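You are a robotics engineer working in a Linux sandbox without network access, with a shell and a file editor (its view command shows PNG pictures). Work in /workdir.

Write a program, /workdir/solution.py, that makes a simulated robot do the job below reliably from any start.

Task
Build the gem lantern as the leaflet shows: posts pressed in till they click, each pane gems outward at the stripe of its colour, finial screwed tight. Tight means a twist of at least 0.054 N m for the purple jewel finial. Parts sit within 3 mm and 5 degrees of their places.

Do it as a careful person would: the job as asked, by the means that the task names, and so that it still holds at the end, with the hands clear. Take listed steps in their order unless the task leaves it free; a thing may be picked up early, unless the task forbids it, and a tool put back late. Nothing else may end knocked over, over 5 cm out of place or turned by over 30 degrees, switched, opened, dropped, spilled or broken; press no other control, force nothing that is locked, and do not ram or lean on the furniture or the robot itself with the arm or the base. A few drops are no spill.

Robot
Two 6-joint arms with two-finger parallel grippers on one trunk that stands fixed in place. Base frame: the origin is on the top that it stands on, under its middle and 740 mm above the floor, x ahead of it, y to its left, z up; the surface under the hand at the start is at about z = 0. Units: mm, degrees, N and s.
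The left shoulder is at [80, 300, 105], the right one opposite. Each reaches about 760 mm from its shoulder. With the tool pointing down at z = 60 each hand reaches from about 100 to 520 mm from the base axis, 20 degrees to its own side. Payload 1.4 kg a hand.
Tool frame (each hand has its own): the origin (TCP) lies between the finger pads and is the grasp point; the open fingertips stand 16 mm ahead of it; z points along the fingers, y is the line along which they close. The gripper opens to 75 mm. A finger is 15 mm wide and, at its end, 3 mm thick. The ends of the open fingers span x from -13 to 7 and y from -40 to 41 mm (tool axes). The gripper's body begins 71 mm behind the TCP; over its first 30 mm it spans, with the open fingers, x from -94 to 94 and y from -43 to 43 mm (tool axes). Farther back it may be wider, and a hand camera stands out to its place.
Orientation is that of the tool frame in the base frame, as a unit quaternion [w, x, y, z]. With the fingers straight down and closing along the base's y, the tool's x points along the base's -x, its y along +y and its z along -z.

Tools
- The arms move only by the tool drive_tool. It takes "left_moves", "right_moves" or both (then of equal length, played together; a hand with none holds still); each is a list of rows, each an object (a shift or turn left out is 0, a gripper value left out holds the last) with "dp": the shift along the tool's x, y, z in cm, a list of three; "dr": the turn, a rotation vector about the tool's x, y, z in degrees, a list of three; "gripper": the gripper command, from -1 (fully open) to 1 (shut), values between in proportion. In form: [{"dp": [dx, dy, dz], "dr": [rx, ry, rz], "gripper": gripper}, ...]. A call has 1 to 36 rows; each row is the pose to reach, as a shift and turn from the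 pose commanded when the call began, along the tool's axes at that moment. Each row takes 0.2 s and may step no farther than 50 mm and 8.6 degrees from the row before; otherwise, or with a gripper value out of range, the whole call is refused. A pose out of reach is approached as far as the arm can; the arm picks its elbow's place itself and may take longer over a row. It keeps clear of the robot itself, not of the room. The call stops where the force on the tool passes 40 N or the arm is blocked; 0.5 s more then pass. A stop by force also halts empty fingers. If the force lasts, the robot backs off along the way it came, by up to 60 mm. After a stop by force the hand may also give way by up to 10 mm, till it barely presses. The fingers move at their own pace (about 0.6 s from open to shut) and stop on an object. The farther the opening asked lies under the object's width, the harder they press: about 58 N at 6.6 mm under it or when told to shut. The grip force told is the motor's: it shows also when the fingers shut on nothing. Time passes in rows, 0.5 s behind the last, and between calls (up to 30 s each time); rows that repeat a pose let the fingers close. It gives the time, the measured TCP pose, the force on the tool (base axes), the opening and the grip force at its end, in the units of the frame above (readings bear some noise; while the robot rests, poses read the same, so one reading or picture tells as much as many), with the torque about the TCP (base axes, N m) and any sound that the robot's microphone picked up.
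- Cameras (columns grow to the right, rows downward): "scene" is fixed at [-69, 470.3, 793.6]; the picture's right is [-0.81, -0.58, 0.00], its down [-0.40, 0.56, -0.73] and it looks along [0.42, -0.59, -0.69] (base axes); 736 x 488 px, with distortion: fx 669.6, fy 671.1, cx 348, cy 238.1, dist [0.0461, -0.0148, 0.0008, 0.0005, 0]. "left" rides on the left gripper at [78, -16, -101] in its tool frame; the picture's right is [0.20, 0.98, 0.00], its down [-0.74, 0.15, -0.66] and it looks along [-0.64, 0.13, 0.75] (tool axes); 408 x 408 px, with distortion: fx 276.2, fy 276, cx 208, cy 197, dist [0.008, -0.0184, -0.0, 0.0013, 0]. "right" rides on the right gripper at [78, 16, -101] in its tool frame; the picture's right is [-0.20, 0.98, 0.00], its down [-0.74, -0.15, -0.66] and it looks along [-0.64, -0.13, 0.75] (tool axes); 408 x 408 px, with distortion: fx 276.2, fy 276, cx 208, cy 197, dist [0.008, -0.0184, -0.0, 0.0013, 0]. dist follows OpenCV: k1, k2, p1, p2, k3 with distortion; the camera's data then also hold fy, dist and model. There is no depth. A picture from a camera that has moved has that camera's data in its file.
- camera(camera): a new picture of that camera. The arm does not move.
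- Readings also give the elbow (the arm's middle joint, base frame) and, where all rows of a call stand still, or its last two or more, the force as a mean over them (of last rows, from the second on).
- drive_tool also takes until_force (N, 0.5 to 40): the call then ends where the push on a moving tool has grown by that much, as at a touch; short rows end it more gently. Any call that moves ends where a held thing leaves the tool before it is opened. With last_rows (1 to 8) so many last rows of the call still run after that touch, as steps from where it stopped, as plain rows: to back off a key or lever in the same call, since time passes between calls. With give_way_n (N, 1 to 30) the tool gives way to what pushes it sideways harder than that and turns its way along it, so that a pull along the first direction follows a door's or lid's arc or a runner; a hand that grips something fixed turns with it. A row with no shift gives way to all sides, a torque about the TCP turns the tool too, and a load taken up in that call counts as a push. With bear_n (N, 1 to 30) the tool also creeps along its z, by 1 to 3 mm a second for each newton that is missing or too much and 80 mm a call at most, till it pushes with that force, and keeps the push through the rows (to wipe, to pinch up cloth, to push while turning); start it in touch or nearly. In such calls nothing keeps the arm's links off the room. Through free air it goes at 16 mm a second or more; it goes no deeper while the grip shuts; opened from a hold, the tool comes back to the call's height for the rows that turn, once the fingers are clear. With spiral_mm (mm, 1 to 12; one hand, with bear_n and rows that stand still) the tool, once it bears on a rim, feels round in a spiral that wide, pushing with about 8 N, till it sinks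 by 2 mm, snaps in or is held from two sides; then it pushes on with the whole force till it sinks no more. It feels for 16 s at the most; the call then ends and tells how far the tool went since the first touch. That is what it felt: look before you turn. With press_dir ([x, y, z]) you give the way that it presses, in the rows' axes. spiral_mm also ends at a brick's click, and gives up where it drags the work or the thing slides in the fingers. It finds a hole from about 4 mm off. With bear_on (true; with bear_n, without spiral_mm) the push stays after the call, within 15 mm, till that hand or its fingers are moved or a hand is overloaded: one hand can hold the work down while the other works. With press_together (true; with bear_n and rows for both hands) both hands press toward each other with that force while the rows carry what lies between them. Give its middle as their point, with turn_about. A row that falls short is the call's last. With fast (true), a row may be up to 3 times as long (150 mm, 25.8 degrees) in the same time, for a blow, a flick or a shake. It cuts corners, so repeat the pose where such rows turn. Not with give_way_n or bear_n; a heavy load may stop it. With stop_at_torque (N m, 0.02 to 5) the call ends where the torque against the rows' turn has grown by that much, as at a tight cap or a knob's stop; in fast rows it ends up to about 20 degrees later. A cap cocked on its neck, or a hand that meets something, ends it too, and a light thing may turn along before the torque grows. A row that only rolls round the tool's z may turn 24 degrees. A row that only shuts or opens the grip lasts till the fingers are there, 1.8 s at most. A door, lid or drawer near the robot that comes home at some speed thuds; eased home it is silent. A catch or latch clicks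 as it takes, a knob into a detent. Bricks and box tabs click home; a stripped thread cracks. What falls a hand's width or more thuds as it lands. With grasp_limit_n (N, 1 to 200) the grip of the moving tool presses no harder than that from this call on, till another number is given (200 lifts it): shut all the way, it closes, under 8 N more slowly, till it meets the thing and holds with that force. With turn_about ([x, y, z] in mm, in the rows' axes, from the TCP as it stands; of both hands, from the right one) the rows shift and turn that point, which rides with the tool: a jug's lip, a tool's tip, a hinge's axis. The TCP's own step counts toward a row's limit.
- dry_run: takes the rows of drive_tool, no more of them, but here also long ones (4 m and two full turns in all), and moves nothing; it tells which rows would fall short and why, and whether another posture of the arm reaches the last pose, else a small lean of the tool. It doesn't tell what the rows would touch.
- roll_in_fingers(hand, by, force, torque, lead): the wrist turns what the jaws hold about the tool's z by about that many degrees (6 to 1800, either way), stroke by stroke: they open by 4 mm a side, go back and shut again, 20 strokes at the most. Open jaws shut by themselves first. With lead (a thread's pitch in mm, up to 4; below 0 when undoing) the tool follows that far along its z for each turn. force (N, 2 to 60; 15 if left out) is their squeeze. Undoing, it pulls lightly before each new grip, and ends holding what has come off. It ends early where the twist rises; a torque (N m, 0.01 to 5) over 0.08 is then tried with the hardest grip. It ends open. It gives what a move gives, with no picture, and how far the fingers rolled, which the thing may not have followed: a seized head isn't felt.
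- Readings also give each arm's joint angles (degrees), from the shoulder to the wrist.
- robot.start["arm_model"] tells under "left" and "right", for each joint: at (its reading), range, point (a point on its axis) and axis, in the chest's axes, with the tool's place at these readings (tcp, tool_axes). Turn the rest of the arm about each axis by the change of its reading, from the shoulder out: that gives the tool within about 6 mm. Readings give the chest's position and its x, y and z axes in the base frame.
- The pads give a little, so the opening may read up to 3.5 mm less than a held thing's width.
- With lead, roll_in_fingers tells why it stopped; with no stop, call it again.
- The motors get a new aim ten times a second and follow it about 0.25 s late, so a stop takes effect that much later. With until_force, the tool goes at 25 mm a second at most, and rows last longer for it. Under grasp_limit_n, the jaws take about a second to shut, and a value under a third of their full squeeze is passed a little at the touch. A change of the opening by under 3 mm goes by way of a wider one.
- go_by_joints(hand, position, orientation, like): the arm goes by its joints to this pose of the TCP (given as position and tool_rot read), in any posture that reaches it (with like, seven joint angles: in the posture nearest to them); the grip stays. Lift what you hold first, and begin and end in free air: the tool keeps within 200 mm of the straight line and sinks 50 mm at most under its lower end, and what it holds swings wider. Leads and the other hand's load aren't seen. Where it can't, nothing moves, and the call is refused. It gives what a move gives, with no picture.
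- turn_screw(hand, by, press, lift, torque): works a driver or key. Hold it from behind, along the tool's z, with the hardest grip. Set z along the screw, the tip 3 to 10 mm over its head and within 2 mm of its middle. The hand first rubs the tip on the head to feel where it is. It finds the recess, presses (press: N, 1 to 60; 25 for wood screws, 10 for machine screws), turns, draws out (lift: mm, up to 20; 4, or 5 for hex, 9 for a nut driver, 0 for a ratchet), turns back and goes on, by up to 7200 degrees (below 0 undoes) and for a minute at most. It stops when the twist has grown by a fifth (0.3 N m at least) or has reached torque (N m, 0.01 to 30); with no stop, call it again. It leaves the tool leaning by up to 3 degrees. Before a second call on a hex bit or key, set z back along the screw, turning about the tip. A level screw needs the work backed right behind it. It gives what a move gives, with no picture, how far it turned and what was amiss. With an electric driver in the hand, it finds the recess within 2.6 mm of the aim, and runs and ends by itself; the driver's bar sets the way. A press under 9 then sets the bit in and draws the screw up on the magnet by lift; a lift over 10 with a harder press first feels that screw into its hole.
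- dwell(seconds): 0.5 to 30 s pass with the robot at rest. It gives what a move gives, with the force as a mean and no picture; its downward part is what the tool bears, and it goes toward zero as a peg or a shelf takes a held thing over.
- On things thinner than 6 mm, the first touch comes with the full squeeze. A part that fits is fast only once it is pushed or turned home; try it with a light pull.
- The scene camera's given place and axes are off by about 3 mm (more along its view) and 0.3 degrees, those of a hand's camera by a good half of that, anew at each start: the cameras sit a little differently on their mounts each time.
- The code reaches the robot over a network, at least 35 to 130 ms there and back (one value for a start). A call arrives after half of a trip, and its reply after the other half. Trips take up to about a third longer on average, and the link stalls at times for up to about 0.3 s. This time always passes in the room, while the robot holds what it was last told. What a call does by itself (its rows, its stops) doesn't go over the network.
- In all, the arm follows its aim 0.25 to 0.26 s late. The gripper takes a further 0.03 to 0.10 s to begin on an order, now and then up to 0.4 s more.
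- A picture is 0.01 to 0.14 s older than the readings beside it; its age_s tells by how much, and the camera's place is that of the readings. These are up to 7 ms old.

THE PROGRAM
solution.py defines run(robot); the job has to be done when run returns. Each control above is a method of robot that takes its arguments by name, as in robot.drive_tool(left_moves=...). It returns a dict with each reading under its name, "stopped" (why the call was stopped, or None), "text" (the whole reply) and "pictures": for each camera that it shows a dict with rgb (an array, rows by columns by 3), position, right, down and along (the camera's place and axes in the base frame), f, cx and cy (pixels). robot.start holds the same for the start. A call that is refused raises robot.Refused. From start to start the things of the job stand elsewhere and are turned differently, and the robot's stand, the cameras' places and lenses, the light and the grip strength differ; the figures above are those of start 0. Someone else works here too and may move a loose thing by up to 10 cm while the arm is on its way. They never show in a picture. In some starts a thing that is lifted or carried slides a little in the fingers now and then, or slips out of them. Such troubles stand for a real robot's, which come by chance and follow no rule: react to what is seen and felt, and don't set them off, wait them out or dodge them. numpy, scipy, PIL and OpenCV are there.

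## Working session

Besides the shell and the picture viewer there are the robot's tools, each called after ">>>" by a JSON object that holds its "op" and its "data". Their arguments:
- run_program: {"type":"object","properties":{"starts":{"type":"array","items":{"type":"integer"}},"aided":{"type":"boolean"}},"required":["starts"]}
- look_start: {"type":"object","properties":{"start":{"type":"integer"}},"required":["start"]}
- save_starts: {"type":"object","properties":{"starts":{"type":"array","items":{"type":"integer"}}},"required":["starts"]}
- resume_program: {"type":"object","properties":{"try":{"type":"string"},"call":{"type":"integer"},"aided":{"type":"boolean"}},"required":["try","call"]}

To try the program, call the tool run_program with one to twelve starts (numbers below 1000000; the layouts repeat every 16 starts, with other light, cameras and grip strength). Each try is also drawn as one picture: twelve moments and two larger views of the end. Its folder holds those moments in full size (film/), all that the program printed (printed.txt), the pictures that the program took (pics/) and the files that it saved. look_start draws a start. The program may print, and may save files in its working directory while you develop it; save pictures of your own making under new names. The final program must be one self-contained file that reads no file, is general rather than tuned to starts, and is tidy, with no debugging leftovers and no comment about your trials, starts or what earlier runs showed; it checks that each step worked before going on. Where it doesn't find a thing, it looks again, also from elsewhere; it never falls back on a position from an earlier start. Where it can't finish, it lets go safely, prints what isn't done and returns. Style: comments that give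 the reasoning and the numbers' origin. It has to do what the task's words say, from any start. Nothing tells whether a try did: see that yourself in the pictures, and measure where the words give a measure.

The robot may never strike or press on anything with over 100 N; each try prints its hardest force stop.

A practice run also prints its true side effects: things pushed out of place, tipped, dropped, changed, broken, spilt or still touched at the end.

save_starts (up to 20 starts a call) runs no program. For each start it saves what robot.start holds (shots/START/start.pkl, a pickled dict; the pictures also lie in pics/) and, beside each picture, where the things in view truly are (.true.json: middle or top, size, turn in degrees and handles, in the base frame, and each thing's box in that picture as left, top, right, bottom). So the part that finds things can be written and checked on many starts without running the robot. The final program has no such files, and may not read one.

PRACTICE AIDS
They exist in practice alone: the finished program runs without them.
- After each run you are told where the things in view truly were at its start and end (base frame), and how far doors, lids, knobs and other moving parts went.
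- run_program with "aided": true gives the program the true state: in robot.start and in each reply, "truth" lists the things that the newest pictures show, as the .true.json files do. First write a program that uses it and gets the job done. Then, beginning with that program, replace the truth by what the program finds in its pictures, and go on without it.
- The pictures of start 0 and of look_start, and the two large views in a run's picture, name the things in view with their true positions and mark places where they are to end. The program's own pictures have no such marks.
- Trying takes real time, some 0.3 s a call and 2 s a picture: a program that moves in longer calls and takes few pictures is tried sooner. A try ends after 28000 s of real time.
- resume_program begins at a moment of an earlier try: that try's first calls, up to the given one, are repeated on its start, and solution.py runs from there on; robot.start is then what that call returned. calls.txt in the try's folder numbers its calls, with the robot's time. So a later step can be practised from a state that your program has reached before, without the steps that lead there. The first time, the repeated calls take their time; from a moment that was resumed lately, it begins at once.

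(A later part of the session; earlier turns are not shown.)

```bash
cd /workdir && cat src/70_find.py src/75_scout.py
```

```text
# ---------------------------------------------------------------- finding things

def grid(*axes):
    """All combinations of some lists of values, one flat array for each list."""
    return [values.ravel() for values in np.meshgrid(*axes, indexing="ij")]


def top_view(picture, camera, xs, ys, height):
    """The picture's log colours on a level plane, and where the picture covers that plane."""
    points = np.stack(np.broadcast_arrays(xs[:, None], ys[None, :], float(height)), -1)
    local = carry(inv(camera), points)
    pixels = picture.pixel(local)
    return sample(picture.tone, pixels), picture.holds(pixels) & (local[..., 2] > 30), points


def plinth_in(picture, camera):
    """The plinth's pose in the camera's parent frame, from the pattern of its four stripes."""
    cell = 3.0
    xs, ys = np.arange(-400, 400, cell), np.arange(-800, 500, cell)
    tone, covered, _ = top_view(picture, camera, xs, ys, PLINTH_TOP)
    hue = tone[..., 1:] - cv2.blur(tone[..., 1:], (61, 61)) / 2
    maps = {}
    for colour in STRIPE_YAW:
        own = PAINT_TONE[PAINTS.index(colour), 1:] - [0.04, 0.1]
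        likeness = np.clip(hue @ own / (own @ own) * 2 - 0.5, 0, 1) * (unit(hue) @ unit(own) > 0.85)
        maps[colour] = (likeness * covered).astype(np.float32)
    grid = np.stack(np.meshgrid(*[np.arange(-30, 31) * cell] * 2, indexing="ij"), -1)
    best = (0.0, None)
    for yaw in range(0, 360, 6):
        total = 0
        for colour, side in STRIPE_YAW.items():
            u, v = np.moveaxis(np.abs(grid @ yawed(yaw + side)[:2, :2] - [57, 0]), -1, 0)
            stripe, around = (u < 7) & (v < 30), (u < 16) & (v < 42)
            kernel = stripe / stripe.sum() - (around & ~stripe) / (around & ~stripe).sum()
            total = total + np.maximum(cv2.filter2D(maps[colour], -1, kernel), 0)
        i, j = np.unravel_index(total.argmax(), total.shape)
        if total[i, j] > best[0]:
            best = total[i, j], shift(xs[i], ys[j], PLINTH_TOP) @ yawed(yaw)
    return best[1] if best[0] > 1.3 else None


# For each kind of part: the radius of the patch that it makes from above, and its attitudes at rest.
# Besides the plain ones, a candle rests on rim and flame, and a finial on its collar or crown.
PATCH = {"candle": 19, "post": 16, "pane": 38, "roof": 58, "finial": 11}
ATTITUDES = {"candle": [(0, [0]), (90, range(0, 360, 24)), (131, range(0, 360, 30))],
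             "post": [(0, range(0, 90, 30)), (90, range(0, 360, 15))],
             "pane": [(90, range(0, 180, 15)), (-90, range(0, 180, 15))],
             "roof": [(0, range(0, 90, 15))],
             "finial": [(0, [0, 22]), (180, [0, 22]), *((tilt, range(0, 360, 30)) for tilt in (72, 90, 131))]}


def ring_mean(values, weights, inner, outer):
    """The weighted mean between two radii round each cell, and the mean weight there."""
    span = np.arange(-int(outer), int(outer) + 1)
    radius = np.hypot(*np.meshgrid(span, span))
    ring = ((radius >= inner) & (radius <= outer)).astype(np.float32)
    total, weight = (cv2.filter2D(image.astype(np.float32), -1, ring / ring.sum(),
                                  borderType=cv2.BORDER_CONSTANT) for image in (values * weights, weights))
    return total / np.maximum(weight, 0.01), weight


def patches_in(view, part, nearest):
    """Places where bare table, board or plinth should be, but something of a part's colour and size is.

    The search begins at x = nearest. The clearest patches come first.
    """
    picture, camera, scene = view
    cell = 3.0
    radius = PATCH[part.kind] / cell
    tone, covered, points = top_view(picture, camera, np.arange(nearest, 330, cell),
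                                     np.arange(WALL_Y, BOARD_Y[1] + 35, cell), 25)
    expected = np.full(covered.shape, -1)
    expected[covered] = cast(scene, at(camera), points[covered] - at(camera))[1][:, 3]
    bare, odd, tint = np.zeros(covered.shape, bool), np.zeros_like(tone), np.zeros(3)
    for paint in map(PAINTS.index, ["room", "wood"] + ["black"] * bool(part.hint)):
        area = ndimage.binary_erosion(expected == paint)
        if area.sum() > 4 * np.pi * radius**2 + 500 and PAINTS[paint] != "black":
            usual = np.median(tone[area], 0)
            odd[area], tint = tone[area] - usual, usual - PAINT_TONE[paint]
        else:
            odd[area] = tone[area] - tint - PAINT_TONE[paint]
        bare |= area
    # Shadows and grain are wider than the part, so a wide median takes them out.
    coarse = cv2.medianBlur(np.clip(odd * 100 + 128, 0, 255).astype(np.uint8), 2 * int(3 * radius) + 1)
    unusual = np.clip(norm((odd - (coarse - 128.0) / 100) / [0.09, 0.04, 0.045]) - 1, 0, 1)
    alike = 0
    for paint in {solid.paint for solid in part.shape.solids if solid.radius > 14}:
        leeway = 0.07 + 0.3 * norm(PAINT_TONE[paint, 1:])
        distance = norm((tone - tint - PAINT_TONE[paint]) / [0.45, leeway, leeway])
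        alike = np.maximum(alike, np.clip(2.3 - distance, 0, 1))
    inside, seen = ring_mean(unusual * alike, bare, 0, radius)
    around, free = ring_mean(unusual * alike, bare, 1.6 * radius, 2.8 * radius)
    strength = (inside - 1.5 * around) * np.sqrt(np.maximum(seen, 0)) * (0.7 + 0.3 * free)
    patches = []
    while strength.max() > 0.22 and len(patches) < 6:
        patches.append(points[np.unravel_index(strength.argmax(), strength.shape)])
        strength[norm(points - patches[-1]) < 40 + PATCH[part.kind]] = 0
    return patches


def over_board(points):
    """How far points lie inside the board's outline; negative outside."""
    x, y = points[..., 0], points[..., 1]
    return np.min([x - BOARD_X[0], BOARD_X[1] - x, y - BOARD_Y[0], BOARD_Y[1] - y], 0)


def resting(shape, pose):
    """The pose, raised or lowered until the shape touches the table or the board."""
    points = carry(pose, np.vstack([shape.point, shape.corners]))
    return shift(0, 0, (BOARD_TOP * (over_board(points) > 0) - points[:, 2]).max()) @ pose


def guesses_at(part, eye, patch):
    """Poses in which a part may rest so that its middle is seen in line with a patch."""

    def in_line(height):
        return eye + (patch - eye) * (eye[2] - height) / (eye - patch)[2]

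    def off_centre(floor):
        return np.abs(in_line(floor + part.shape.bulk[2])[:2]).max()

    shape, guesses = part.shape, []
    inward = [over_board(patch + step) - over_board(patch) for step in np.eye(3)]
    on_edge = abs(over_board(patch)) < PATCH[part.kind] + 15
    floors = [0, BOARD_TOP] if on_edge else [BOARD_TOP * (over_board(patch) > 0)]
    if part.hint:  # what slips over the lantern stays on the plinth; the roof stays on the posts
        lantern = PLINTH_TOP + POST_HEIGHT * (part.kind == "roof")
        floors = ([floor for floor in floors if off_centre(floor) > 66]
                  + [lantern] * bool(off_centre(lantern) < 80)) or floors
    for tilt, yaws in ATTITUDES[part.kind]:
        stances = [(np.eye(4), floor) for floor in floors]
        if on_edge and tilt == 0:
            # Half on the board and half on the table, it leans away from the board.
            lean = np.degrees(BOARD_TOP / (1.4 * PATCH[part.kind]))
            stances.append((turn(np.cross(inward, UP) * lean), 0))
        for (lean, floor), yaw in itertools.product(stances, yaws):
            pose = lean @ yawed(yaw) @ about(1, tilt) @ shift(-shape.bulk)
            guesses.append(shift(in_line(floor - carry(pose, shape.corners)[:, 2].min())) @ pose)
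    return guesses


Fit = collections.namedtuple("Fit", "merit share pose spread")


def spread_of(*sigma):
    return np.diag(np.square(sigma, dtype=float) + 1e-6)


def fit(view, shape, pose, spread):
    """Fits a shape to one view, from a guess with some covariance (in mm and degrees)."""
    picture, camera, scene = view
    total = np.zeros(6)
    for step in range(3):
        edges = Edges(picture, camera, [(shape, pose), *scene], 0)
        if edges.count < 8:
            return Fit(0, 0, pose, spread)
        move = edges.best_move(-total, spread, wide=step == 0)
        total += move
        pose = shift(move[:3]) @ pivot(edges.centre, turn(move[3:])) @ pose
    stiffness = inv(spread)
    spread = inv(stiffness + edges.evidence(move, 0.6)[0])
    # An edge proves little where a known thing has one too.
    sides = np.vstack([edges.pixel - 2 * edges.across, edges.pixel + 2 * edges.across])
    before, after = np.split(cast(scene, at(camera), picture.rays(sides) @ camera[:3, :3].T)[1], 2)
    edges.vote[(before != after).any(1)] *= 0.1
    # An edge that is found scores up to 2.6; about 1 comes about by chance.
    merit = edges.score(move, 0.9) - edges.vote.sum() - total @ stiffness @ total / 2
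    return Fit(merit, edges.share(move), pose, spread)


def ranked(fits):
    return sorted(fits, key=lambda one: -one.merit)


def fits_at(view, part, patch):
    """How well each attitude of a part explains a patch, the best first."""
    aside = 3 + PATCH[part.kind] / 4
    rise, lean = (4, 7) if part.hint else (1, 3)  # what has fallen may lean on something
    spread = spread_of(aside, aside, rise, lean, lean, 8)
    fits = ranked(fit(view, part.shape, guess, spread) for guess in guesses_at(part, at(view.camera), patch))
    if part.kind == "post":  # the patch may be anywhere along it
        fits += [fit(view, POST, fits[0].pose @ shift(0, 0, slide) @ pivot(POST.middle, about(0, flip)), spread)
                 for slide, flip in zip(*grid(range(-45, 46, 15), (0, 180)))]
    return ranked(fits)


def refit(view, shape, old):
    """Takes a fit on to another view, whose camera's place is about 1 mm off."""
    return fit(view, shape, old.pose, 2 * old.spread + spread_of(1, 1, 0.5, 1, 1, 1))


def face_hue(view, pose):
    """The colour of a pane's gems, as a direction, weighted by how much of them shows."""
    ys, zs = grid(np.linspace(-24, 24, 9), np.linspace(28, 90, 9))
    points = carry(pose, np.c_[np.full(len(ys), 3.0), ys, zs])
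    pixels = view.picture.pixel(carry(inv(view.camera), points))
    shows = (cast(view.scene, at(view.camera), points - at(view.camera))[0] > 1) & view.picture.holds(pixels)
    hues = sample(view.picture.tone, pixels[None])[0, :, 1:] - PAINT_TONE[PAINTS.index("white"), 1:]
    return shows @ hues / len(shows)


DOUBTFUL, CLEAR = 7, 14  # merits: fits to grain, shadows or the leaflet's drawings reach about 8


class Scout:
    """Looks: gets its bearings, finds the parts and measures them from close by."""

    def __init__(self, world, arms):
        self.world, self.arms = world, arms

    def viewpoint(self, hand, points, distance, swing, ignore=None):
        """The cost and the joint angles of a hand's best view of some points.

        The tool points at the first from about this distance, `swing` degrees round from the
        arm's side.
        """
        world = self.world
        toward = points[0] - at(world.links(hand)[0])
        yaws, pitches, extra = grid(np.arange(-90, 91, 15), np.arange(-30, 61, 10), (0, 40, 90, 150))
        poses = hold(points[0], np.degrees(np.arctan2(toward[1], toward[0])) + yaws, pitches)
        at(poses)[:] -= (distance + extra)[:, None] * poses[:, :3, 2]
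        joints = world.joints_for(hand, poses)
        cost = np.abs(yaws - swing) / 30 + np.abs(pitches) / 25 + extra / 30
        # Parts that are not found yet stand up to 75 mm high.
        usable = np.flatnonzero((joint_room(joints) > 4) & (at(poses)[:, 2] > 100))
        if len(usable):
            gaps = Obstacles(world, hand, other_parked=True).hand_gap(joints[usable], FULL_OPEN)
            usable = usable[gaps > min(distance / 4, 39)]
        if not len(usable):
            return np.inf, None
        others = [(part.shape, world.pose(part)) for part in world.known() if part is not ignore]
        for point in points:
            cost[usable] += 3 * (cast(others, point, at(poses[usable] @ world.mount[hand]) - point)[0] < 1)
        best = usable[cost[usable].argmin()]
        return cost[best], joints[best]

    def look_at(self, points, distance, swing=0, ignore=None, hands=HANDS):
        """A picture by the hand that gets the best view, or None if neither gets one."""
        options = {hand: self.viewpoint(hand, points, distance, swing, ignore) for hand in hands}
        hand = min(hands, key=lambda hand: options[hand][0] + norm(points[0] - at(self.world.tool(hand))) / 400)
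        if options[hand][1] is None:
            return None
        self.arms[OTHER[hand]].park()
        self.arms[hand].travel(options[hand][1], FULL_OPEN)
        return self.world.look(hand)

    def close_ups(self, part, pose):
        """Pictures from two or three sides of a place where a part may be."""
        points = [carry(pose, part.shape.middle), carry(pose, [0, 0, 3])]
        for swing in (-45, 45, 0):
            picture = self.look_at(points, 90, swing, part)
            if picture:
                yield picture

    def sweep(self):
        """Pictures of the whole table, with the raised arms swung to ever other sides."""
        for heading in (ASIDE, 35, -75):
            for arm in self.arms.values():
                arm.park(heading)
            yield self.world.snap("scene")

    def survey(self, near):
        """Pictures by the hands of one stretch of the table after another."""
        xs, ys = grid((-170, 0, 170), range(-450, 401, 170))
        for point in sorted(np.c_[xs, ys, np.full(len(xs), 25.0)], key=lambda point: norm(point - near)):
            picture = self.look_at([point], 200)
            if picture:
                yield picture

    def get_bearings(self):
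        """Finds the board and what stands on it, and learns the errors of both arms there."""
        world = self.world
        found = self.find_board(Picture("scene", world.robot.start["pictures"]["scene"]))
        for hand, arm in self.arms.items():
            start = world.joints[hand]
            arm.follow(joint_path([start, raised(start, 20), TUCKED])[0], FULL_OPEN)
        if not found and not any(map(self.find_board, self.sweep())):
            raise Stuck("the plinth is nowhere to be seen on its board")
        self.check_plinth()
        world.plinth.built = True
        self.find_leaflet()
        views = [view for hand in HANDS for view in self.calibrate(hand)]
        hues = unit([sum(face_hue(view, pose) for view in views) for pose in HOLDERS])
        self.fill_holders(max(itertools.permutations(STRIPE_YAW), key=lambda colours: np.sum(
            hues * unit([PAINT_TONE[PAINTS.index(colour + " gems"), 1:] for colour in colours]))))

    def find_board(self, picture):
        """Tells whether a picture shows the plinth on its board, and sets the frame by them."""
        world = self.world
        for part in world.known():
            world.forget(part)
        rough = plinth_in(picture, world.camera(picture))
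        if rough is None:
            return False
        home, before = shift(0, 0, PLINTH_TOP), world.belief()
        world.stand = home @ inv(rough) @ world.stand
        world.put(world.plinth, home, [12, 12, 0, 0, 0, 3])
        world.measure(picture, world.plinth)
        world.stand = home @ inv(world.pose(world.plinth)) @ world.stand
        world.put(world.plinth, home, [0.3, 0.3, 0, 0, 0, 0.1])
        # Posts and panes are expected in the board's rack and holders; each is looked at before it
        # is taken.
        for post, y in zip(world.posts, RACK_Y):
            world.put(post, shift(RACK_X, y, RACK_TOP), [0.7, 0.7, 0.1, 0.3, 0.3, 1.5])
        self.fill_holders(STRIPE_YAW)
        if all((world.measure(picture, part) or 0) > 0.65 for part in (world.plinth, None)):
            return True
        world.return_to(before)
        return False

    def calibrate(self, hand):
        """Views of the plinth from several sides, and of the panes, teach the world an arm's errors.

        If the plinth was moved meanwhile, they have taught it wrong ones.
        """
        world = self.world
        panes = np.array([HOLDER_X, SIDE[hand] * 250, 60])
        for _ in range(3):
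            before, middle, views = world.belief(), at(world.pose(world.plinth)), []
            for point, distance, swing in ((middle, 220, 0), (middle, 150, 50), (middle, 130, -50),
                                           (panes, 170, 0)):
                picture = self.look_at([point], distance, swing, world.plinth, [hand])
                views += [world.view(picture)] if picture else []
            self.arms[hand].park()
            views.append(world.view(world.look("scene")))
            if not world.plinth_gone and norm(at(world.pose(world.plinth)) - middle) < 3:
                return views
            world.return_to(before)
            self.check_plinth()
        raise Stuck(f"the {hand} hand's pictures don't agree with the scene's")

    def fill_holders(self, colours):
        for colour, pose in zip(colours, HOLDERS):
            self.world.put(self.world.panes[colour], pose, [1, 1, 0.1, 0.1, 1.5, 0.7])

    def find_leaflet(self):
        """The leaflet stands somewhere behind the board, within reach of the wrists."""
        best = Fit(0, 0, shift(BOARD_X[1] + 20, 0, 0), None)
        for picture in self.sweep():
            view = self.world.view(picture)
            best = ranked([best, *(fit(view, LEAFLET, shift(x, y, 0), spread_of(15, 20, 0, 0, 0, 5))
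                                   for x, y in zip(*grid((200, 255), range(-150, 151, 50))))])[0]
            if best.share > 0.65:
                break
        self.world.put(self.world.leaflet, best.pose, np.zeros(6))

    def check_plinth(self):
        """Makes sure where the plinth is; whatever stands on it goes along. Returns the picture."""
        world = self.world
        picture = world.look("scene")
        if not world.plinth_gone:
            return picture
        last = world.pose(world.plinth)
        for picture in self.sweep():
            before, tries = world.belief(), []
            for x, y, yaw in zip(*grid(range(-100, 101, 25), range(-100, 101, 25), (0, -25, 25))):
                if np.hypot(x, y) < 115:
                    world.put(world.plinth, shift(x, y, 0) @ last @ yawed(yaw), [10, 10, 1, 1, 1, 10])
                    tries.append((world.measure(picture, world.plinth) or 0, world.pose(world.plinth)))
                    world.return_to(before)
            share, pose = max(tries, key=lambda one: one[0])
            if share > 0.75:
                world.put(world.plinth, pose, [1.5, 1.5, 1, 1, 1, 1])
                return world.look("scene")
        raise Stuck("the plinth is nowhere to be seen")

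    def check_loose_parts(self, needed):
        """Makes sure where the parts are that lie about: somebody may have moved one."""
        world = self.world
        picture = self.check_plinth()
        loose = [part for part in (world.roof, world.candle, world.finial)
                 if not part.built and not part.base]
        for part in loose:
            if part in world.known():
                share = world.track(picture, part)
                if share is not None and share < 0.4:
                    part.hint = spot_of(world, part)
                    world.forget(part)
        for part in dict.fromkeys([*loose, needed]):
            if part not in world.known():
                self.find(part)
                part.hint = None

    def sightings_in(self, picture, part):
        """Fits that may be a part, the best first."""
        view = self.world.view(picture)
        fits = [fits_at(view, part, patch)[0] for patch in patches_in(view, part, self.world.stand[0, 3])]
        return ranked(one for one in fits if one.merit > DOUBTFUL and one.share > 0.62)

    def sightings(self, part, near):
        """Clear sightings in the scene's pictures, then doubtful ones, then those of the hands."""
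        doubtful = []
        for picture in self.sweep():
            fits = self.sightings_in(picture, part)
            doubtful += fits
            yield from (one for one in fits if one.merit > CLEAR)
        yield from ranked(doubtful)
        for picture in self.survey(near):
            yield from self.sightings_in(picture, part)

    def find(self, part):
        """Searches for a part, at its hint first. Each place is examined twice at the most."""
        near = np.zeros(3)
        if part.hint:
            pose = self.world.pose(part.hint.base) @ part.hint.pose
            if self.confirm(part, pose, part.hint.base):
                return
            near = at(pose)
        tried = []
        for sighting in self.sightings(part, near):
            place = carry(sighting.pose, part.shape.bulk)
            if sum(norm(place - old) < 25 for old in tried) < 1 + (sighting.merit > CLEAR):
                tried.append(place)
                if self.examine(part, sighting.pose):
                    return
        raise Stuck(f"the {part.name} is nowhere to be seen")

    def confirm(self, part, pose, base):
        """Tells whether a part is at about a pose after all, and believes so if it is."""
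        world = self.world
        world.put(part, pose, [2, 2, 2, 2, 2, 5], base)
        shares = []
        for picture in self.close_ups(part, pose):
            shares += filter(None, [world.track(picture, part)])
            if len(shares) == 2 or min(shares, default=1) < 0.45:
                break
        if shares and np.mean(shares) > 0.66:
            return True
        world.forget(part)
        return False

    def examine(self, part, rough):
        """Works out from close by whether a part is there and how it lies; believes so if it is.

        A fit counts once another view bears it out. That one may show only half of the edges, as
        glossy faces take on the colour of what they mirror.
        """
        world = self.world
        place, fits = carry(rough, part.shape.bulk), []
        for picture in self.close_ups(part, rough):
            view = world.view(picture)
            pairs = [(old, refit(view, part.shape, old)) for old in fits[:12]]
            if pairs:
                old, new = max(pairs, key=lambda pair: pair[0].merit + pair[1].merit)
                if old.merit + new.merit > 2 * CLEAR and all(
                        one.merit > DOUBTFUL and one.share > 0.5 for one in (old, new)):
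                    world.put(part, new.pose, [1.5, 1.5, 1, 2, 2, 4])
                    return True
            patches = [patch for patch in patches_in(view, part, world.stand[0, 3])
                       if 8 < norm((patch - place)[:2]) < 40]
            for patch in (place, *patches[:1]):
                fits = ranked(fits + fits_at(view, part, patch))
        return False
```

```bash
cd /workdir && cat src/80_plan.py src/85_handle.py
```

```text
# ---------------------------------------------------------------- choosing hands and grasps

class Grip:
    """How a kind of part is held.

    `points` are places for the pads (forward, up; the best first), `yaws` suit its faces, `opening` is what the
    fingers come and go with, and `squeeze` is in N. Where the kit keeps the part upright in a
    rack or holder, it stands `sunk` that deep.
    """

    def __init__(self, points, yaws, pitch, width, opening, squeeze, sunk=0):
        self.yaws, self.width, self.opening = np.array(yaws), width, opening
        self.squeeze, self.sunk = squeeze, sunk
        pitches = np.arange(-pitch, pitch + 1, 5)
        variants = np.vstack([hold([ahead, 0, up], 0, pitches) for ahead, up in points])
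        self.grasps = yawed(self.yaws)[:, None] @ variants


ROUND, SQUARE = range(0, 360, 15), range(0, 360, 90)
JEWEL = 20.0  # height of the finial's widest part
GRIPS = {"candle": Grip([(0, 23)], ROUND, 120, 38, 54, 30),
         "post": Grip(itertools.product((0, -5, 5), (85, 55, 25)), SQUARE, 120, 18, 34, 200, TENON),
         "pane": Grip(itertools.product((0, -12, 12, -23), (64, 54, 44, 74, 84)), (-90, 90), 60, 3.5, 16,
                      200, HOLDER_TOP - BOARD_TOP),
         "roof": Grip([(0, 46)], SQUARE, 60, 28, 46, 200),
         "finial": Grip([(0, JEWEL), (-3, JEWEL), (3, JEWEL)], ROUND, 150, 25, 42, 20)}
# A place for a part: its pose relative to a base part, how far it goes down into something there,
# and by how many degrees the hand must be able to turn it clockwise.
Spot = collections.namedtuple("Spot", "base pose depth twist", defaults=(0, 0))
Move = collections.namedtuple("Move", "cost hand grasp spot")
REGRASP = 3.0  # the cost of setting a part down and taking it anew


def spot_of(world, part):
    """The spot at which a part rests now."""
    pose = world.pose(part)
    depth = POST_HEIGHT if part.kind == "pane" and part.base else GRIPS[part.kind].sunk
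    return Spot(part.base, inv(world.pose(part.base)) @ pose, depth if tilt_of(pose) < 30 else 0)


def lift_from(spot):
    """How far a part has to rise to be free; over the posts the arm has little height to spare."""
    return float(np.clip(spot.depth + 12, 28, POST_HEIGHT + 8))


def lifted(pose, height, lean=0.0):
    """A part's pose some way above its rest.

    An upright hand can't reach as high as a pane has to go. The 5 mm funnels let the pane lean as
    it enters; below them it may use only half of the grooves' 1.4 mm of play, or it would jam.
    """
    limit = np.degrees(np.arctan2(0.7, POST_HEIGHT - 5 - height)) * np.clip(height / 60, 0, 1)
    return shift(UP * height) @ pose @ about(1, np.clip(lean, -limit, limit))


def best_lean(world, hand, pose, lift, grasps):
    """For each grasp, the lean that serves best on the way up, and the joints' room with it."""
    leans = np.array([0, -3, 3, -6, 6, -9, 9] if lift > 60 else [0])
    heights = (0, 76, 82, 88, lift) if lift > 60 else (0, lift)
    room = np.array([np.min([joint_room(world.joints_for(hand, lifted(pose, height, lean) @ grasps))
                             for height in heights], 0) for lean in leans])
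    best = (np.minimum(room, 5).T - np.abs(leans) / 10).argmax(-1)
    return leans[best], np.choose(best, room)


def grasp_costs(world, part, spot):
    """How awkward each hand, yaw and variant is for a part at a spot; infinite where impossible."""
    grip = GRIPS[part.kind]
    pose, lift = world.pose(spot.base) @ spot.pose, lift_from(spot)
    grasps = grip.grasps.reshape(-1, 4, 4)
    tools = pose @ grasps
    pads = carry(grasps, [[0, 0, PAD]])[:, 0]
    # The pads close about level, the tool points downward, and the part stays clear of the palm.
    sound = ((np.abs(tools[:, 2, 1]) < 0.4) & (tools[:, 2, 2] < -0.3)
             & (carry(inv(grasps), part.shape.corners)[..., 2].min(1) > -56))
    costs = np.full((len(HANDS), len(tools)), np.inf)
    for cost, hand in zip(costs, HANDS):
        lean, room = best_lean(world, hand, pose, lift, grasps)
        usable = np.flatnonzero(sound & (room > 1))
        if len(usable):
            obstacles = Obstacles(world, hand, [part], other_parked=True)
            joints = [world.joints_for(hand, shift(UP * z) @ tools[usable]) for z in (0, min(lift, 35))]
            gap = np.min([obstacles.hand_gap(rows, grip.opening) for rows in joints], 0)
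            awkward = (((180 - tilt_of(tools[usable])) / 45)**2 + 3 * np.abs(tools[usable, 2, 1])
                       + (lean[usable] / 10)**2 + np.maximum(60 - joints[0][:, 2], 0) / 60
                       + 2 / room[usable] + 2 / np.maximum(gap, 1) + norm(pads[usable] - pads[0]) / 100)
            cost[usable] = np.where(gap > 1.5, awkward, np.inf)
        for move in part.failed:
            if move.hand == hand:
                cost += 0.5 + 1.5 * (norm(rotvec(inv(move.grasp) @ grasps)) < 12)
    costs = costs.reshape(len(HANDS), len(grip.yaws), -1)
    steps = int(spot.twist * len(grip.yaws) / 360)
    return np.max([np.roll(costs, step, axis=1) for step in range(steps + 1)], 0)


def best_move(part, here, there, spot):
    """The best one grasp for both ends of a move, given the costs at each of them."""
    grip = GRIPS[part.kind]
    total = here[:, :, None] + there[:, None]
    if part.kind == "pane":  # all other parts look the same from each of their yaws
        total[:, ~np.eye(len(grip.yaws), dtype=bool)] = np.inf
    hand, first, second, variant = np.unravel_index(total.argmin(), total.shape)
    return Move(total.min(), HANDS[hand], grip.grasps[first, variant],
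                spot._replace(pose=spot.pose @ yawed(grip.yaws[second] - grip.yaws[first])))


def slot(world, colour):
    """A pane's place between two posts, gems outward."""
    return Spot(world.plinth, yawed(STRIPE_YAW[colour]) @ shift(SOCKET, 0, 0), POST_HEIGHT)


def stops_for(world, part):
    """Spots where a part can be set down, to be taken anew by another hand or grasp."""
    others = [other for other in world.known() if other is not part]
    if part.kind == "pane":
        spots = [slot(world, colour) for colour in STRIPE_YAW if all(post.built for post in world.posts)]
        spots += [Spot(None, shift(at(holder)), GRIPS["pane"].sunk) for holder in HOLDERS]
        return [spot._replace(pose=spot.pose @ yawed(facing)) for spot in spots for facing in (0, 180)
                if all(norm(at(world.pose(other)) - at(world.pose(spot.base) @ spot.pose)) > 20
                       for other in others)]
    things = [(STAND, world.stand)] + [(other.shape, world.pose(other)) for other in others]
    taken = np.vstack([BOARD.point[BOARD.solid > 0]] + [carry(pose, shape.point) for shape, pose in things])
    places = np.stack(grid(np.arange(-200, 130, 20), np.arange(-360, 361, 20), [0]), 1)
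    size = {"roof": 90, "post": 56}.get(part.kind, 35)
    room = np.array([norm((taken - place)[:, :2]).min() for place in places]) - size
    room[(np.abs(over_board(places)) < size) | (norm(places - at(world.pose(world.plinth))) < 100)] = -999
    attitudes = [] if part.kind == "post" else [np.eye(4)]
    # So close to the table a hand can tip a part by only 60 degrees; let go at 120, it lies down.
    tilt = tilt_of(world.pose(part))
    attitudes += [yawed(yaw) @ about(1, lying) @ shift(-part.shape.bulk)
                  for lying in [90] * bool(tilt > 45) + [120] * bool(tilt > 150) for yaw in range(0, 360, 60)]
    spots = []
    for y in (0, -200, 200):  # about 330 mm ahead of the robot, a hand can take most attitudes
        merit = np.minimum(room, 60) - norm(places - carry(world.stand, [330, y, 0])) / 5 - 999 * (room < 8)
        best = merit.argmax()
        spots += [Spot(None, resting(part.shape, shift(places[best]) @ attitude))
                  for attitude in attitudes if room[best] >= 8]
        room[norm(places - places[best]) < 60] = -999
    return spots


def plan(world, part, goal):
    """The cheapest chain of moves that takes a part to a goal; empty if there is none."""
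    spots = [goal, spot_of(world, part), *stops_for(world, part)]

    @functools.cache
    def costs_at(k):
        return grasp_costs(world, part, spots[k])

    order = itertools.count()
    queue = [(0.0, next(order), 1, [])]
    done = set()
    while queue:
        total, _, here, moves = heapq.heappop(queue)
        if here == 0:
            return moves
        if here in done:
            continue
        done.add(here)
        for k in sorted(set(range(len(spots))) - done):
            move = best_move(part, costs_at(here), costs_at(k), spots[k])
            if np.isfinite(move.cost):
                heapq.heappush(queue, (total + move.cost + REGRASP * (k > 0), next(order), k, moves + [move]))
            if k == 0 and move.cost < REGRASP + 1:
                break
    return []


# ---------------------------------------------------------------- picking and placing

# Where to try next when a part meets a rim: once more where it is seen to belong, then round about.
RETRIES = [(0, 0), (0, 0), (1, 2), (-1, -2), (2, -1), (-2, 1), (0, 0), (-1.5, -3), (1.5, 3), (3, 0), (-3, 0)]


def is_seated(world, part, goal):
    """Whether a part is measured within the task's 3 mm and 5 degrees, less a margin for error."""
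    error = inv(goal) @ world.pose(part)
    if part.kind == "pane":  # its top shows best, and with that in both grooves, all of it is
        corners = np.array([[0, side * PANE_EDGE, PANE_HEIGHT] for side in (-1, 1)])
        return np.abs(carry(error, corners) - corners)[:, ::2].max() < 2.7
    angle = tilt_of(error) if part.kind in ("candle", "finial") else norm(rotvec(error))
    return norm(carry(error, part.shape.middle) - part.shape.middle) < 2.7 and angle < 4


class Transfer:
    """One hand takes one part to one spot."""

    def __init__(self, world, arm, part, move):
        self.world, self.arm, self.part = world, arm, part
        self.grasp, self.spot, self.grip = move.grasp, move.spot, GRIPS[part.kind]
        self.origin = spot_of(world, part)
        self.lean = 0.0
        self.slack = 0.0  # the strain that joint friction alone makes on the way down

    def run(self):
        try:
            self.pick()
            try:
                self.lift()
                self.seat()
            except Stuck:
                self.put_back()
                raise
            self.release()
        except Lost:
            self.back_off()
            raise

    def goal(self):
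        return self.world.pose(self.spot.base) @ self.spot.pose

    def above(self, tool, pose):
        """The tool raised until its fingertips clear the part, if that stands at a pose."""
        depth = carry(pose, self.part.shape.corners)[:, 2].max() - carry(tool, [0, 0, 2 * PAD])[2]
        return self.arm.reachable(shift(UP * max(depth + 12, 0)) @ tool)

    def sight(self):
        """The resting part's pose in a new picture; it is lost if its edges don't show."""
        share = self.world.track(self.world.look(self.arm.hand), self.part)
        if share is not None and share < 0.5:
            raise Lost(self.part)
        return self.world.pose(self.part)

    def pick(self):
        world, arm, part = self.world, self.arm, self.part
        arm.travel(self.above(world.pose(part) @ self.grasp, world.pose(part)), self.grip.opening)
        rest = self.sight()
        arm.line(self.above(rest @ self.grasp, rest))
        for limit in (12, 22):  # a first stop may be joint friction
            stopped = arm.line(rest @ self.grasp, 10, touching=True, until_force=limit)
            rest = self.sight()
            if not stopped:
                break
        else:
            raise Lost(part)
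        arm.settle(rest @ self.grasp, within=1.0)
        self.origin = spot_of(world, part)
        arm.grip(0, self.grip.squeeze, touching=True, rows=6)
        if not -3 < arm.width() - self.grip.width < 4:
            raise Lost(part)
        # Flat pads set the part's place between them; along them it stays where it was seen.
        error = inv(arm.pose()) @ rest @ self.grasp
        error = shift(at(error) * [1, 0, 1]) @ turn(rotvec(error) * [0, 1, 0])
        world.attach(part, arm.hand, self.grasp @ inv(error), [0.6, 0.3, 0.6, 0.5, 0.8, 0.7])

    def lift(self):
        world = self.world
        rest, lift = world.pose(self.origin.base) @ self.origin.pose, lift_from(self.origin)
        lean = best_lean(world, self.arm.hand, rest, lift, world.grasp(self.part))[0]
        self.bring([lifted(rest, lift * t, lean) for t in eased(int(lift / 6) + 4)])

    def bring(self, poses, touching=False, push=0, **options):
        """Leads the held part through poses, one to a row, pushing it down with some newtons."""
        grasp = self.world.grasp(self.part)
        aims = [self.arm.aim_for(pose @ grasp, -push * UP, at(pose)) for pose in poses]
        return self.arm.drive(self.arm.rows_to(aims[0], 6) + aims[1:] + aims[-1:] * 2,
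                              touching=touching, **options)

    def hover(self, pose):
        """Carries the part to a pose and looks how it sits in the fingers now."""
        world, arm = self.world, self.arm
        arm.travel(arm.reachable(pose @ world.grasp(self.part)))
        world.loosen(self.part, [0.7, 0.1, 1.0, 0.1, 1.0, 0.1])
        self.watch()
        world.measure(world.look("scene"), self.part)

    def watch(self):
        self.world.track(self.world.look(self.arm.hand), self.part)
        if self.spot.base and self.world.plinth_gone:
            raise Stuck("the plinth is not where it was")

    def over_spot(self):
        return norm((at(self.world.pose(self.part)) - at(self.goal()))[:2]) < 20

    def height(self):
        """How far the part is above its goal."""
        return at(self.world.pose(self.part))[2] - at(self.goal())[2]

    def tool_at(self, height, aside=(0, 0)):
        return shift(aside, 0) @ lifted(self.goal(), height, self.lean) @ self.world.grasp(self.part)

    def align(self, height, aside=(0, 0)):
        self.arm.settle(self.tool_at(height, aside), at(inv(self.world.grasp(self.part))), 0.7)

    def strain(self, height):
        """By how many mm the part is held back from a height, with 3 N counted as another mm."""
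        return self.height() - height + self.arm.force()[2] / 3

    def lower(self, height, aside=(0, 0)):
        """Lowers the part gently; tells whether it got there without meeting anything."""
        self.arm.line(self.tool_at(height, aside), 3, touching=True)
        return self.strain(height) - self.slack < 3.2

    def approach(self, aside=(0, 0)):
        """Brings the part to just over the rim of its spot, with a last look on the way."""
        self.arm.line(self.tool_at(self.spot.depth + 7, aside), 6)
        self.watch()
        self.align(self.spot.depth + 3, aside)
        self.slack = max(self.arm.force()[2] / 3, 0)

    def enter(self, feel=False):
        """Gets the part past the rim of its spot, by short pecks or else by feeling round."""
        depth = self.spot.depth
        for aside in RETRIES:
            self.approach(aside)
            if self.lower(depth - 3.5, aside) and self.lower(depth - 7, aside):
                return
            if feel:
                self.align(depth + 3, aside)
                self.arm.drive([self.arm.aim] * 3, touching=True, bear_n=4, spiral_mm=4,
                               press_dir=(-self.arm.pose()[2, :3]).tolist())
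                self.arm.relax()
                if self.height() < depth - 5:
                    return
        raise Stuck(f"the {self.part.name} doesn't go in")

    def land(self):
        """Lowers the part until it bears on something."""
        for height in (2, 0, -2, -4):
            if not self.lower(height):
                break

    def seat(self):
        if self.part.kind == "post" and self.spot.base:
            self.seat_post()
        elif self.part.kind == "pane" and self.spot.depth:
            self.seat_pane()
        elif self.spot.twist:
            self.seat_finial()
        else:
            self.hover(lifted(self.goal(), self.spot.depth + 16))
            if self.spot.depth:
                self.enter()
            else:
                self.approach()
            self.land()

    def seat_post(self):
        self.hover(lifted(self.goal(), TENON + 14))
        self.arm.heard = ""
        self.enter(feel=True)
        self.lower(0.5)
        for force in (8, 14, 22, 30):  # the catch takes between 4 and 8 N
            if "snap" not in self.arm.heard:
                pose = lifted(self.goal(), min(self.height(), 2))
                self.bring([pose], True, force)
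                self.bring([pose], True)
        if "snap" not in self.arm.heard:
            raise Stuck(f"{self.part.name} doesn't click")
        self.part.fast = True

    def seat_pane(self):
        world, arm = self.world, self.arm
        lift = lift_from(self.spot)
        self.lean = best_lean(world, arm.hand, self.goal(), lift, world.grasp(self.part))[0]
        self.hover(lifted(self.goal(), lift + 3, self.lean))
        for aside in RETRIES:
            if self.thread_pane(aside) and self.slide_pane():
                self.land()
                return
            self.rise()
            self.watch()
        raise Stuck(f"the {self.part.name} doesn't go in")

    def thread_pane(self, aside):
        """Gets the pane's lower corners into two grooves, one after the other.

        The pane has only half a mm to spare in width. Tipped by 6 degrees, its lower corner is
        dipped into its groove and pushed home; that groove then guides the other corner in.
        A holder has no funnels, so there the other corner is also swung to and fro over its groove.
        """
        world, arm, depth = self.world, self.arm, self.spot.depth
        grasp = world.grasp(self.part)
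        inward, sway = (2.5, 0) if self.spot.base else (4, 3)

        def cornered(side, height, tip, outward, swing):
            return (lifted(self.goal(), depth + height, self.lean)
                    @ shift(aside[0], 0.6 * aside[1] + side * outward, 0)
                    @ pivot([0, side * PANE_EDGE, 0], yawed(swing) @ about(0, -side * tip)))

        def through(*keys):
            steps = np.vstack([np.linspace(*pair, 5)[1:] for pair in itertools.pairwise(keys)])
            poses = [cornered(side, *step) for step in steps]
            self.bring(poses, True)
            return self.strain(at(poses[-1])[2] - at(self.goal())[2]) - self.slack

        over, dipped, home = (4, 6, -inward, 0), (-4.5, 6, -inward, 0), (-4.5, 6, 4, 0)
        side = max((-1, 1), key=lambda side: joint_room(
            world.joints_for(arm.hand, cornered(side, *over) @ grasp)))
        arm.settle(cornered(side, *over) @ grasp, at(inv(grasp)), 0.8)
        self.slack = max(arm.force()[2] / 3, 0)
        if through(over, dipped) > 3.2:
            return False
        swings = [(-5, 1.5 - k, 4, sway * (-1)**k) for k in range(4)] if sway else [(-5, 0, 4, 0)]
        return through(dipped, home, *swings, (-10, 0, 2, 0)) < 5 and self.lower(depth - 16)

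    def slide_pane(self):
        """Slides the pane down, if it is seen to stand in both grooves; tells whether it got there."""
        self.watch()
        edges = [[0, side * PANE_EDGE, 0] for side in (-1, 1)]
        if np.abs(carry(inv(self.goal()) @ self.world.pose(self.part), edges)[:, 0]).max() > 5:
            return False
        for limit in (10, 20):  # a first stop may be joint friction
            top = self.height()
            if not self.bring([lifted(self.goal(), top + (4 - top) * t, self.lean) for t in eased(16)],
                              True, until_force=limit):
                break
        return self.height() < 12

    def seat_finial(self):
        """Sets the finial on the stud and turns it, wobbling a little, until the thread takes."""
        for yaw in (-self.spot.twist, 0):
            self.hover(lifted(self.goal() @ yawed(yaw), STUD + 14))
        for wobble in (1.5, 3, 3, 4.5):
            self.approach()
            self.lower(STUD - 1)
            pose = lifted(self.goal(), self.height() - 1)
            self.bring([shift(carry(yawed(720 * t), [wobble * np.sin(np.pi * t), 0, 0])) @ pose
                        @ yawed(-self.spot.twist * t) for t in np.linspace(0, 1, 18)], True, 2.5)
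            if self.on_stud():
                self.part.fast = True
                return
            self.bring([lifted(self.world.pose(self.part), 8)], True)
        raise Stuck("the finial doesn't take the thread")

    def on_stud(self):
        """Whether the stud holds the finial back when the hand is led 5 mm to either side."""
        pose, side = self.world.pose(self.part), self.arm.pose()[:3, 1]
        places = []
        for way in (5, -5):
            self.bring([shift(way * side) @ pose], True)
            self.watch()
            places.append((at(self.world.pose(self.part)) - at(self.goal())) @ side)
        self.bring([pose], True)
        return places[0] - places[1] < 3.5 and abs(np.mean(places)) < 2

    def rise(self):
        """Draws the held part straight out of its spot."""
        low, lift = self.height(), lift_from(self.spot)
        if low < lift and self.over_spot():
            self.bring([lifted(self.goal(), low + (lift - low) * t, self.lean)
                        for t in eased(int((lift - low) / 6) + 4)])

    def put_back(self):
        """Returns the part to where it was taken from, or else sets it down where it is."""
        try:
            self.rise()
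            self.spot, self.lean = self.origin, 0.0
            if self.over_spot() and self.height() < max(self.spot.depth - 5, 5):
                self.land()
            else:
                self.seat()
        except Stuck:
            self.arm.set_down()
            raise Lost(self.part) from None
        self.release()

    def release(self):
        """Lets go, withdraws, and looks where the part has come to rest."""
        world, arm, part = self.world, self.arm, self.part
        rest = lifted(self.goal(), THREAD) if self.spot.twist else self.goal()
        arm.grip(self.grip.opening, touching=True)
        arm.relax()
        world.put(part, rest, [1, 1, 1.5, 1, 1, 1.5], self.spot.base)
        world.loosen(world.plinth, [0.3, 0.3, 0, 0, 0, 0.2])
        arm.line(self.above(arm.pose(), rest), 10)
        self.sight()

    def back_off(self):
        """Withdraws the empty hand. A lost part is likeliest at the nearer end of its way."""
        world, arm, part = self.world, self.arm, self.part
        part.hint = min(self.origin, self.spot, key=lambda spot: norm(
            (at(world.pose(spot.base) @ spot.pose) - at(arm.pose()))[:2]))
        world.forget(part)
        arm.grip(self.grip.opening, touching=True)
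        arm.relax()
        arm.line(self.above(arm.pose(), world.pose(part.hint.base) @ part.hint.pose), 10)
```

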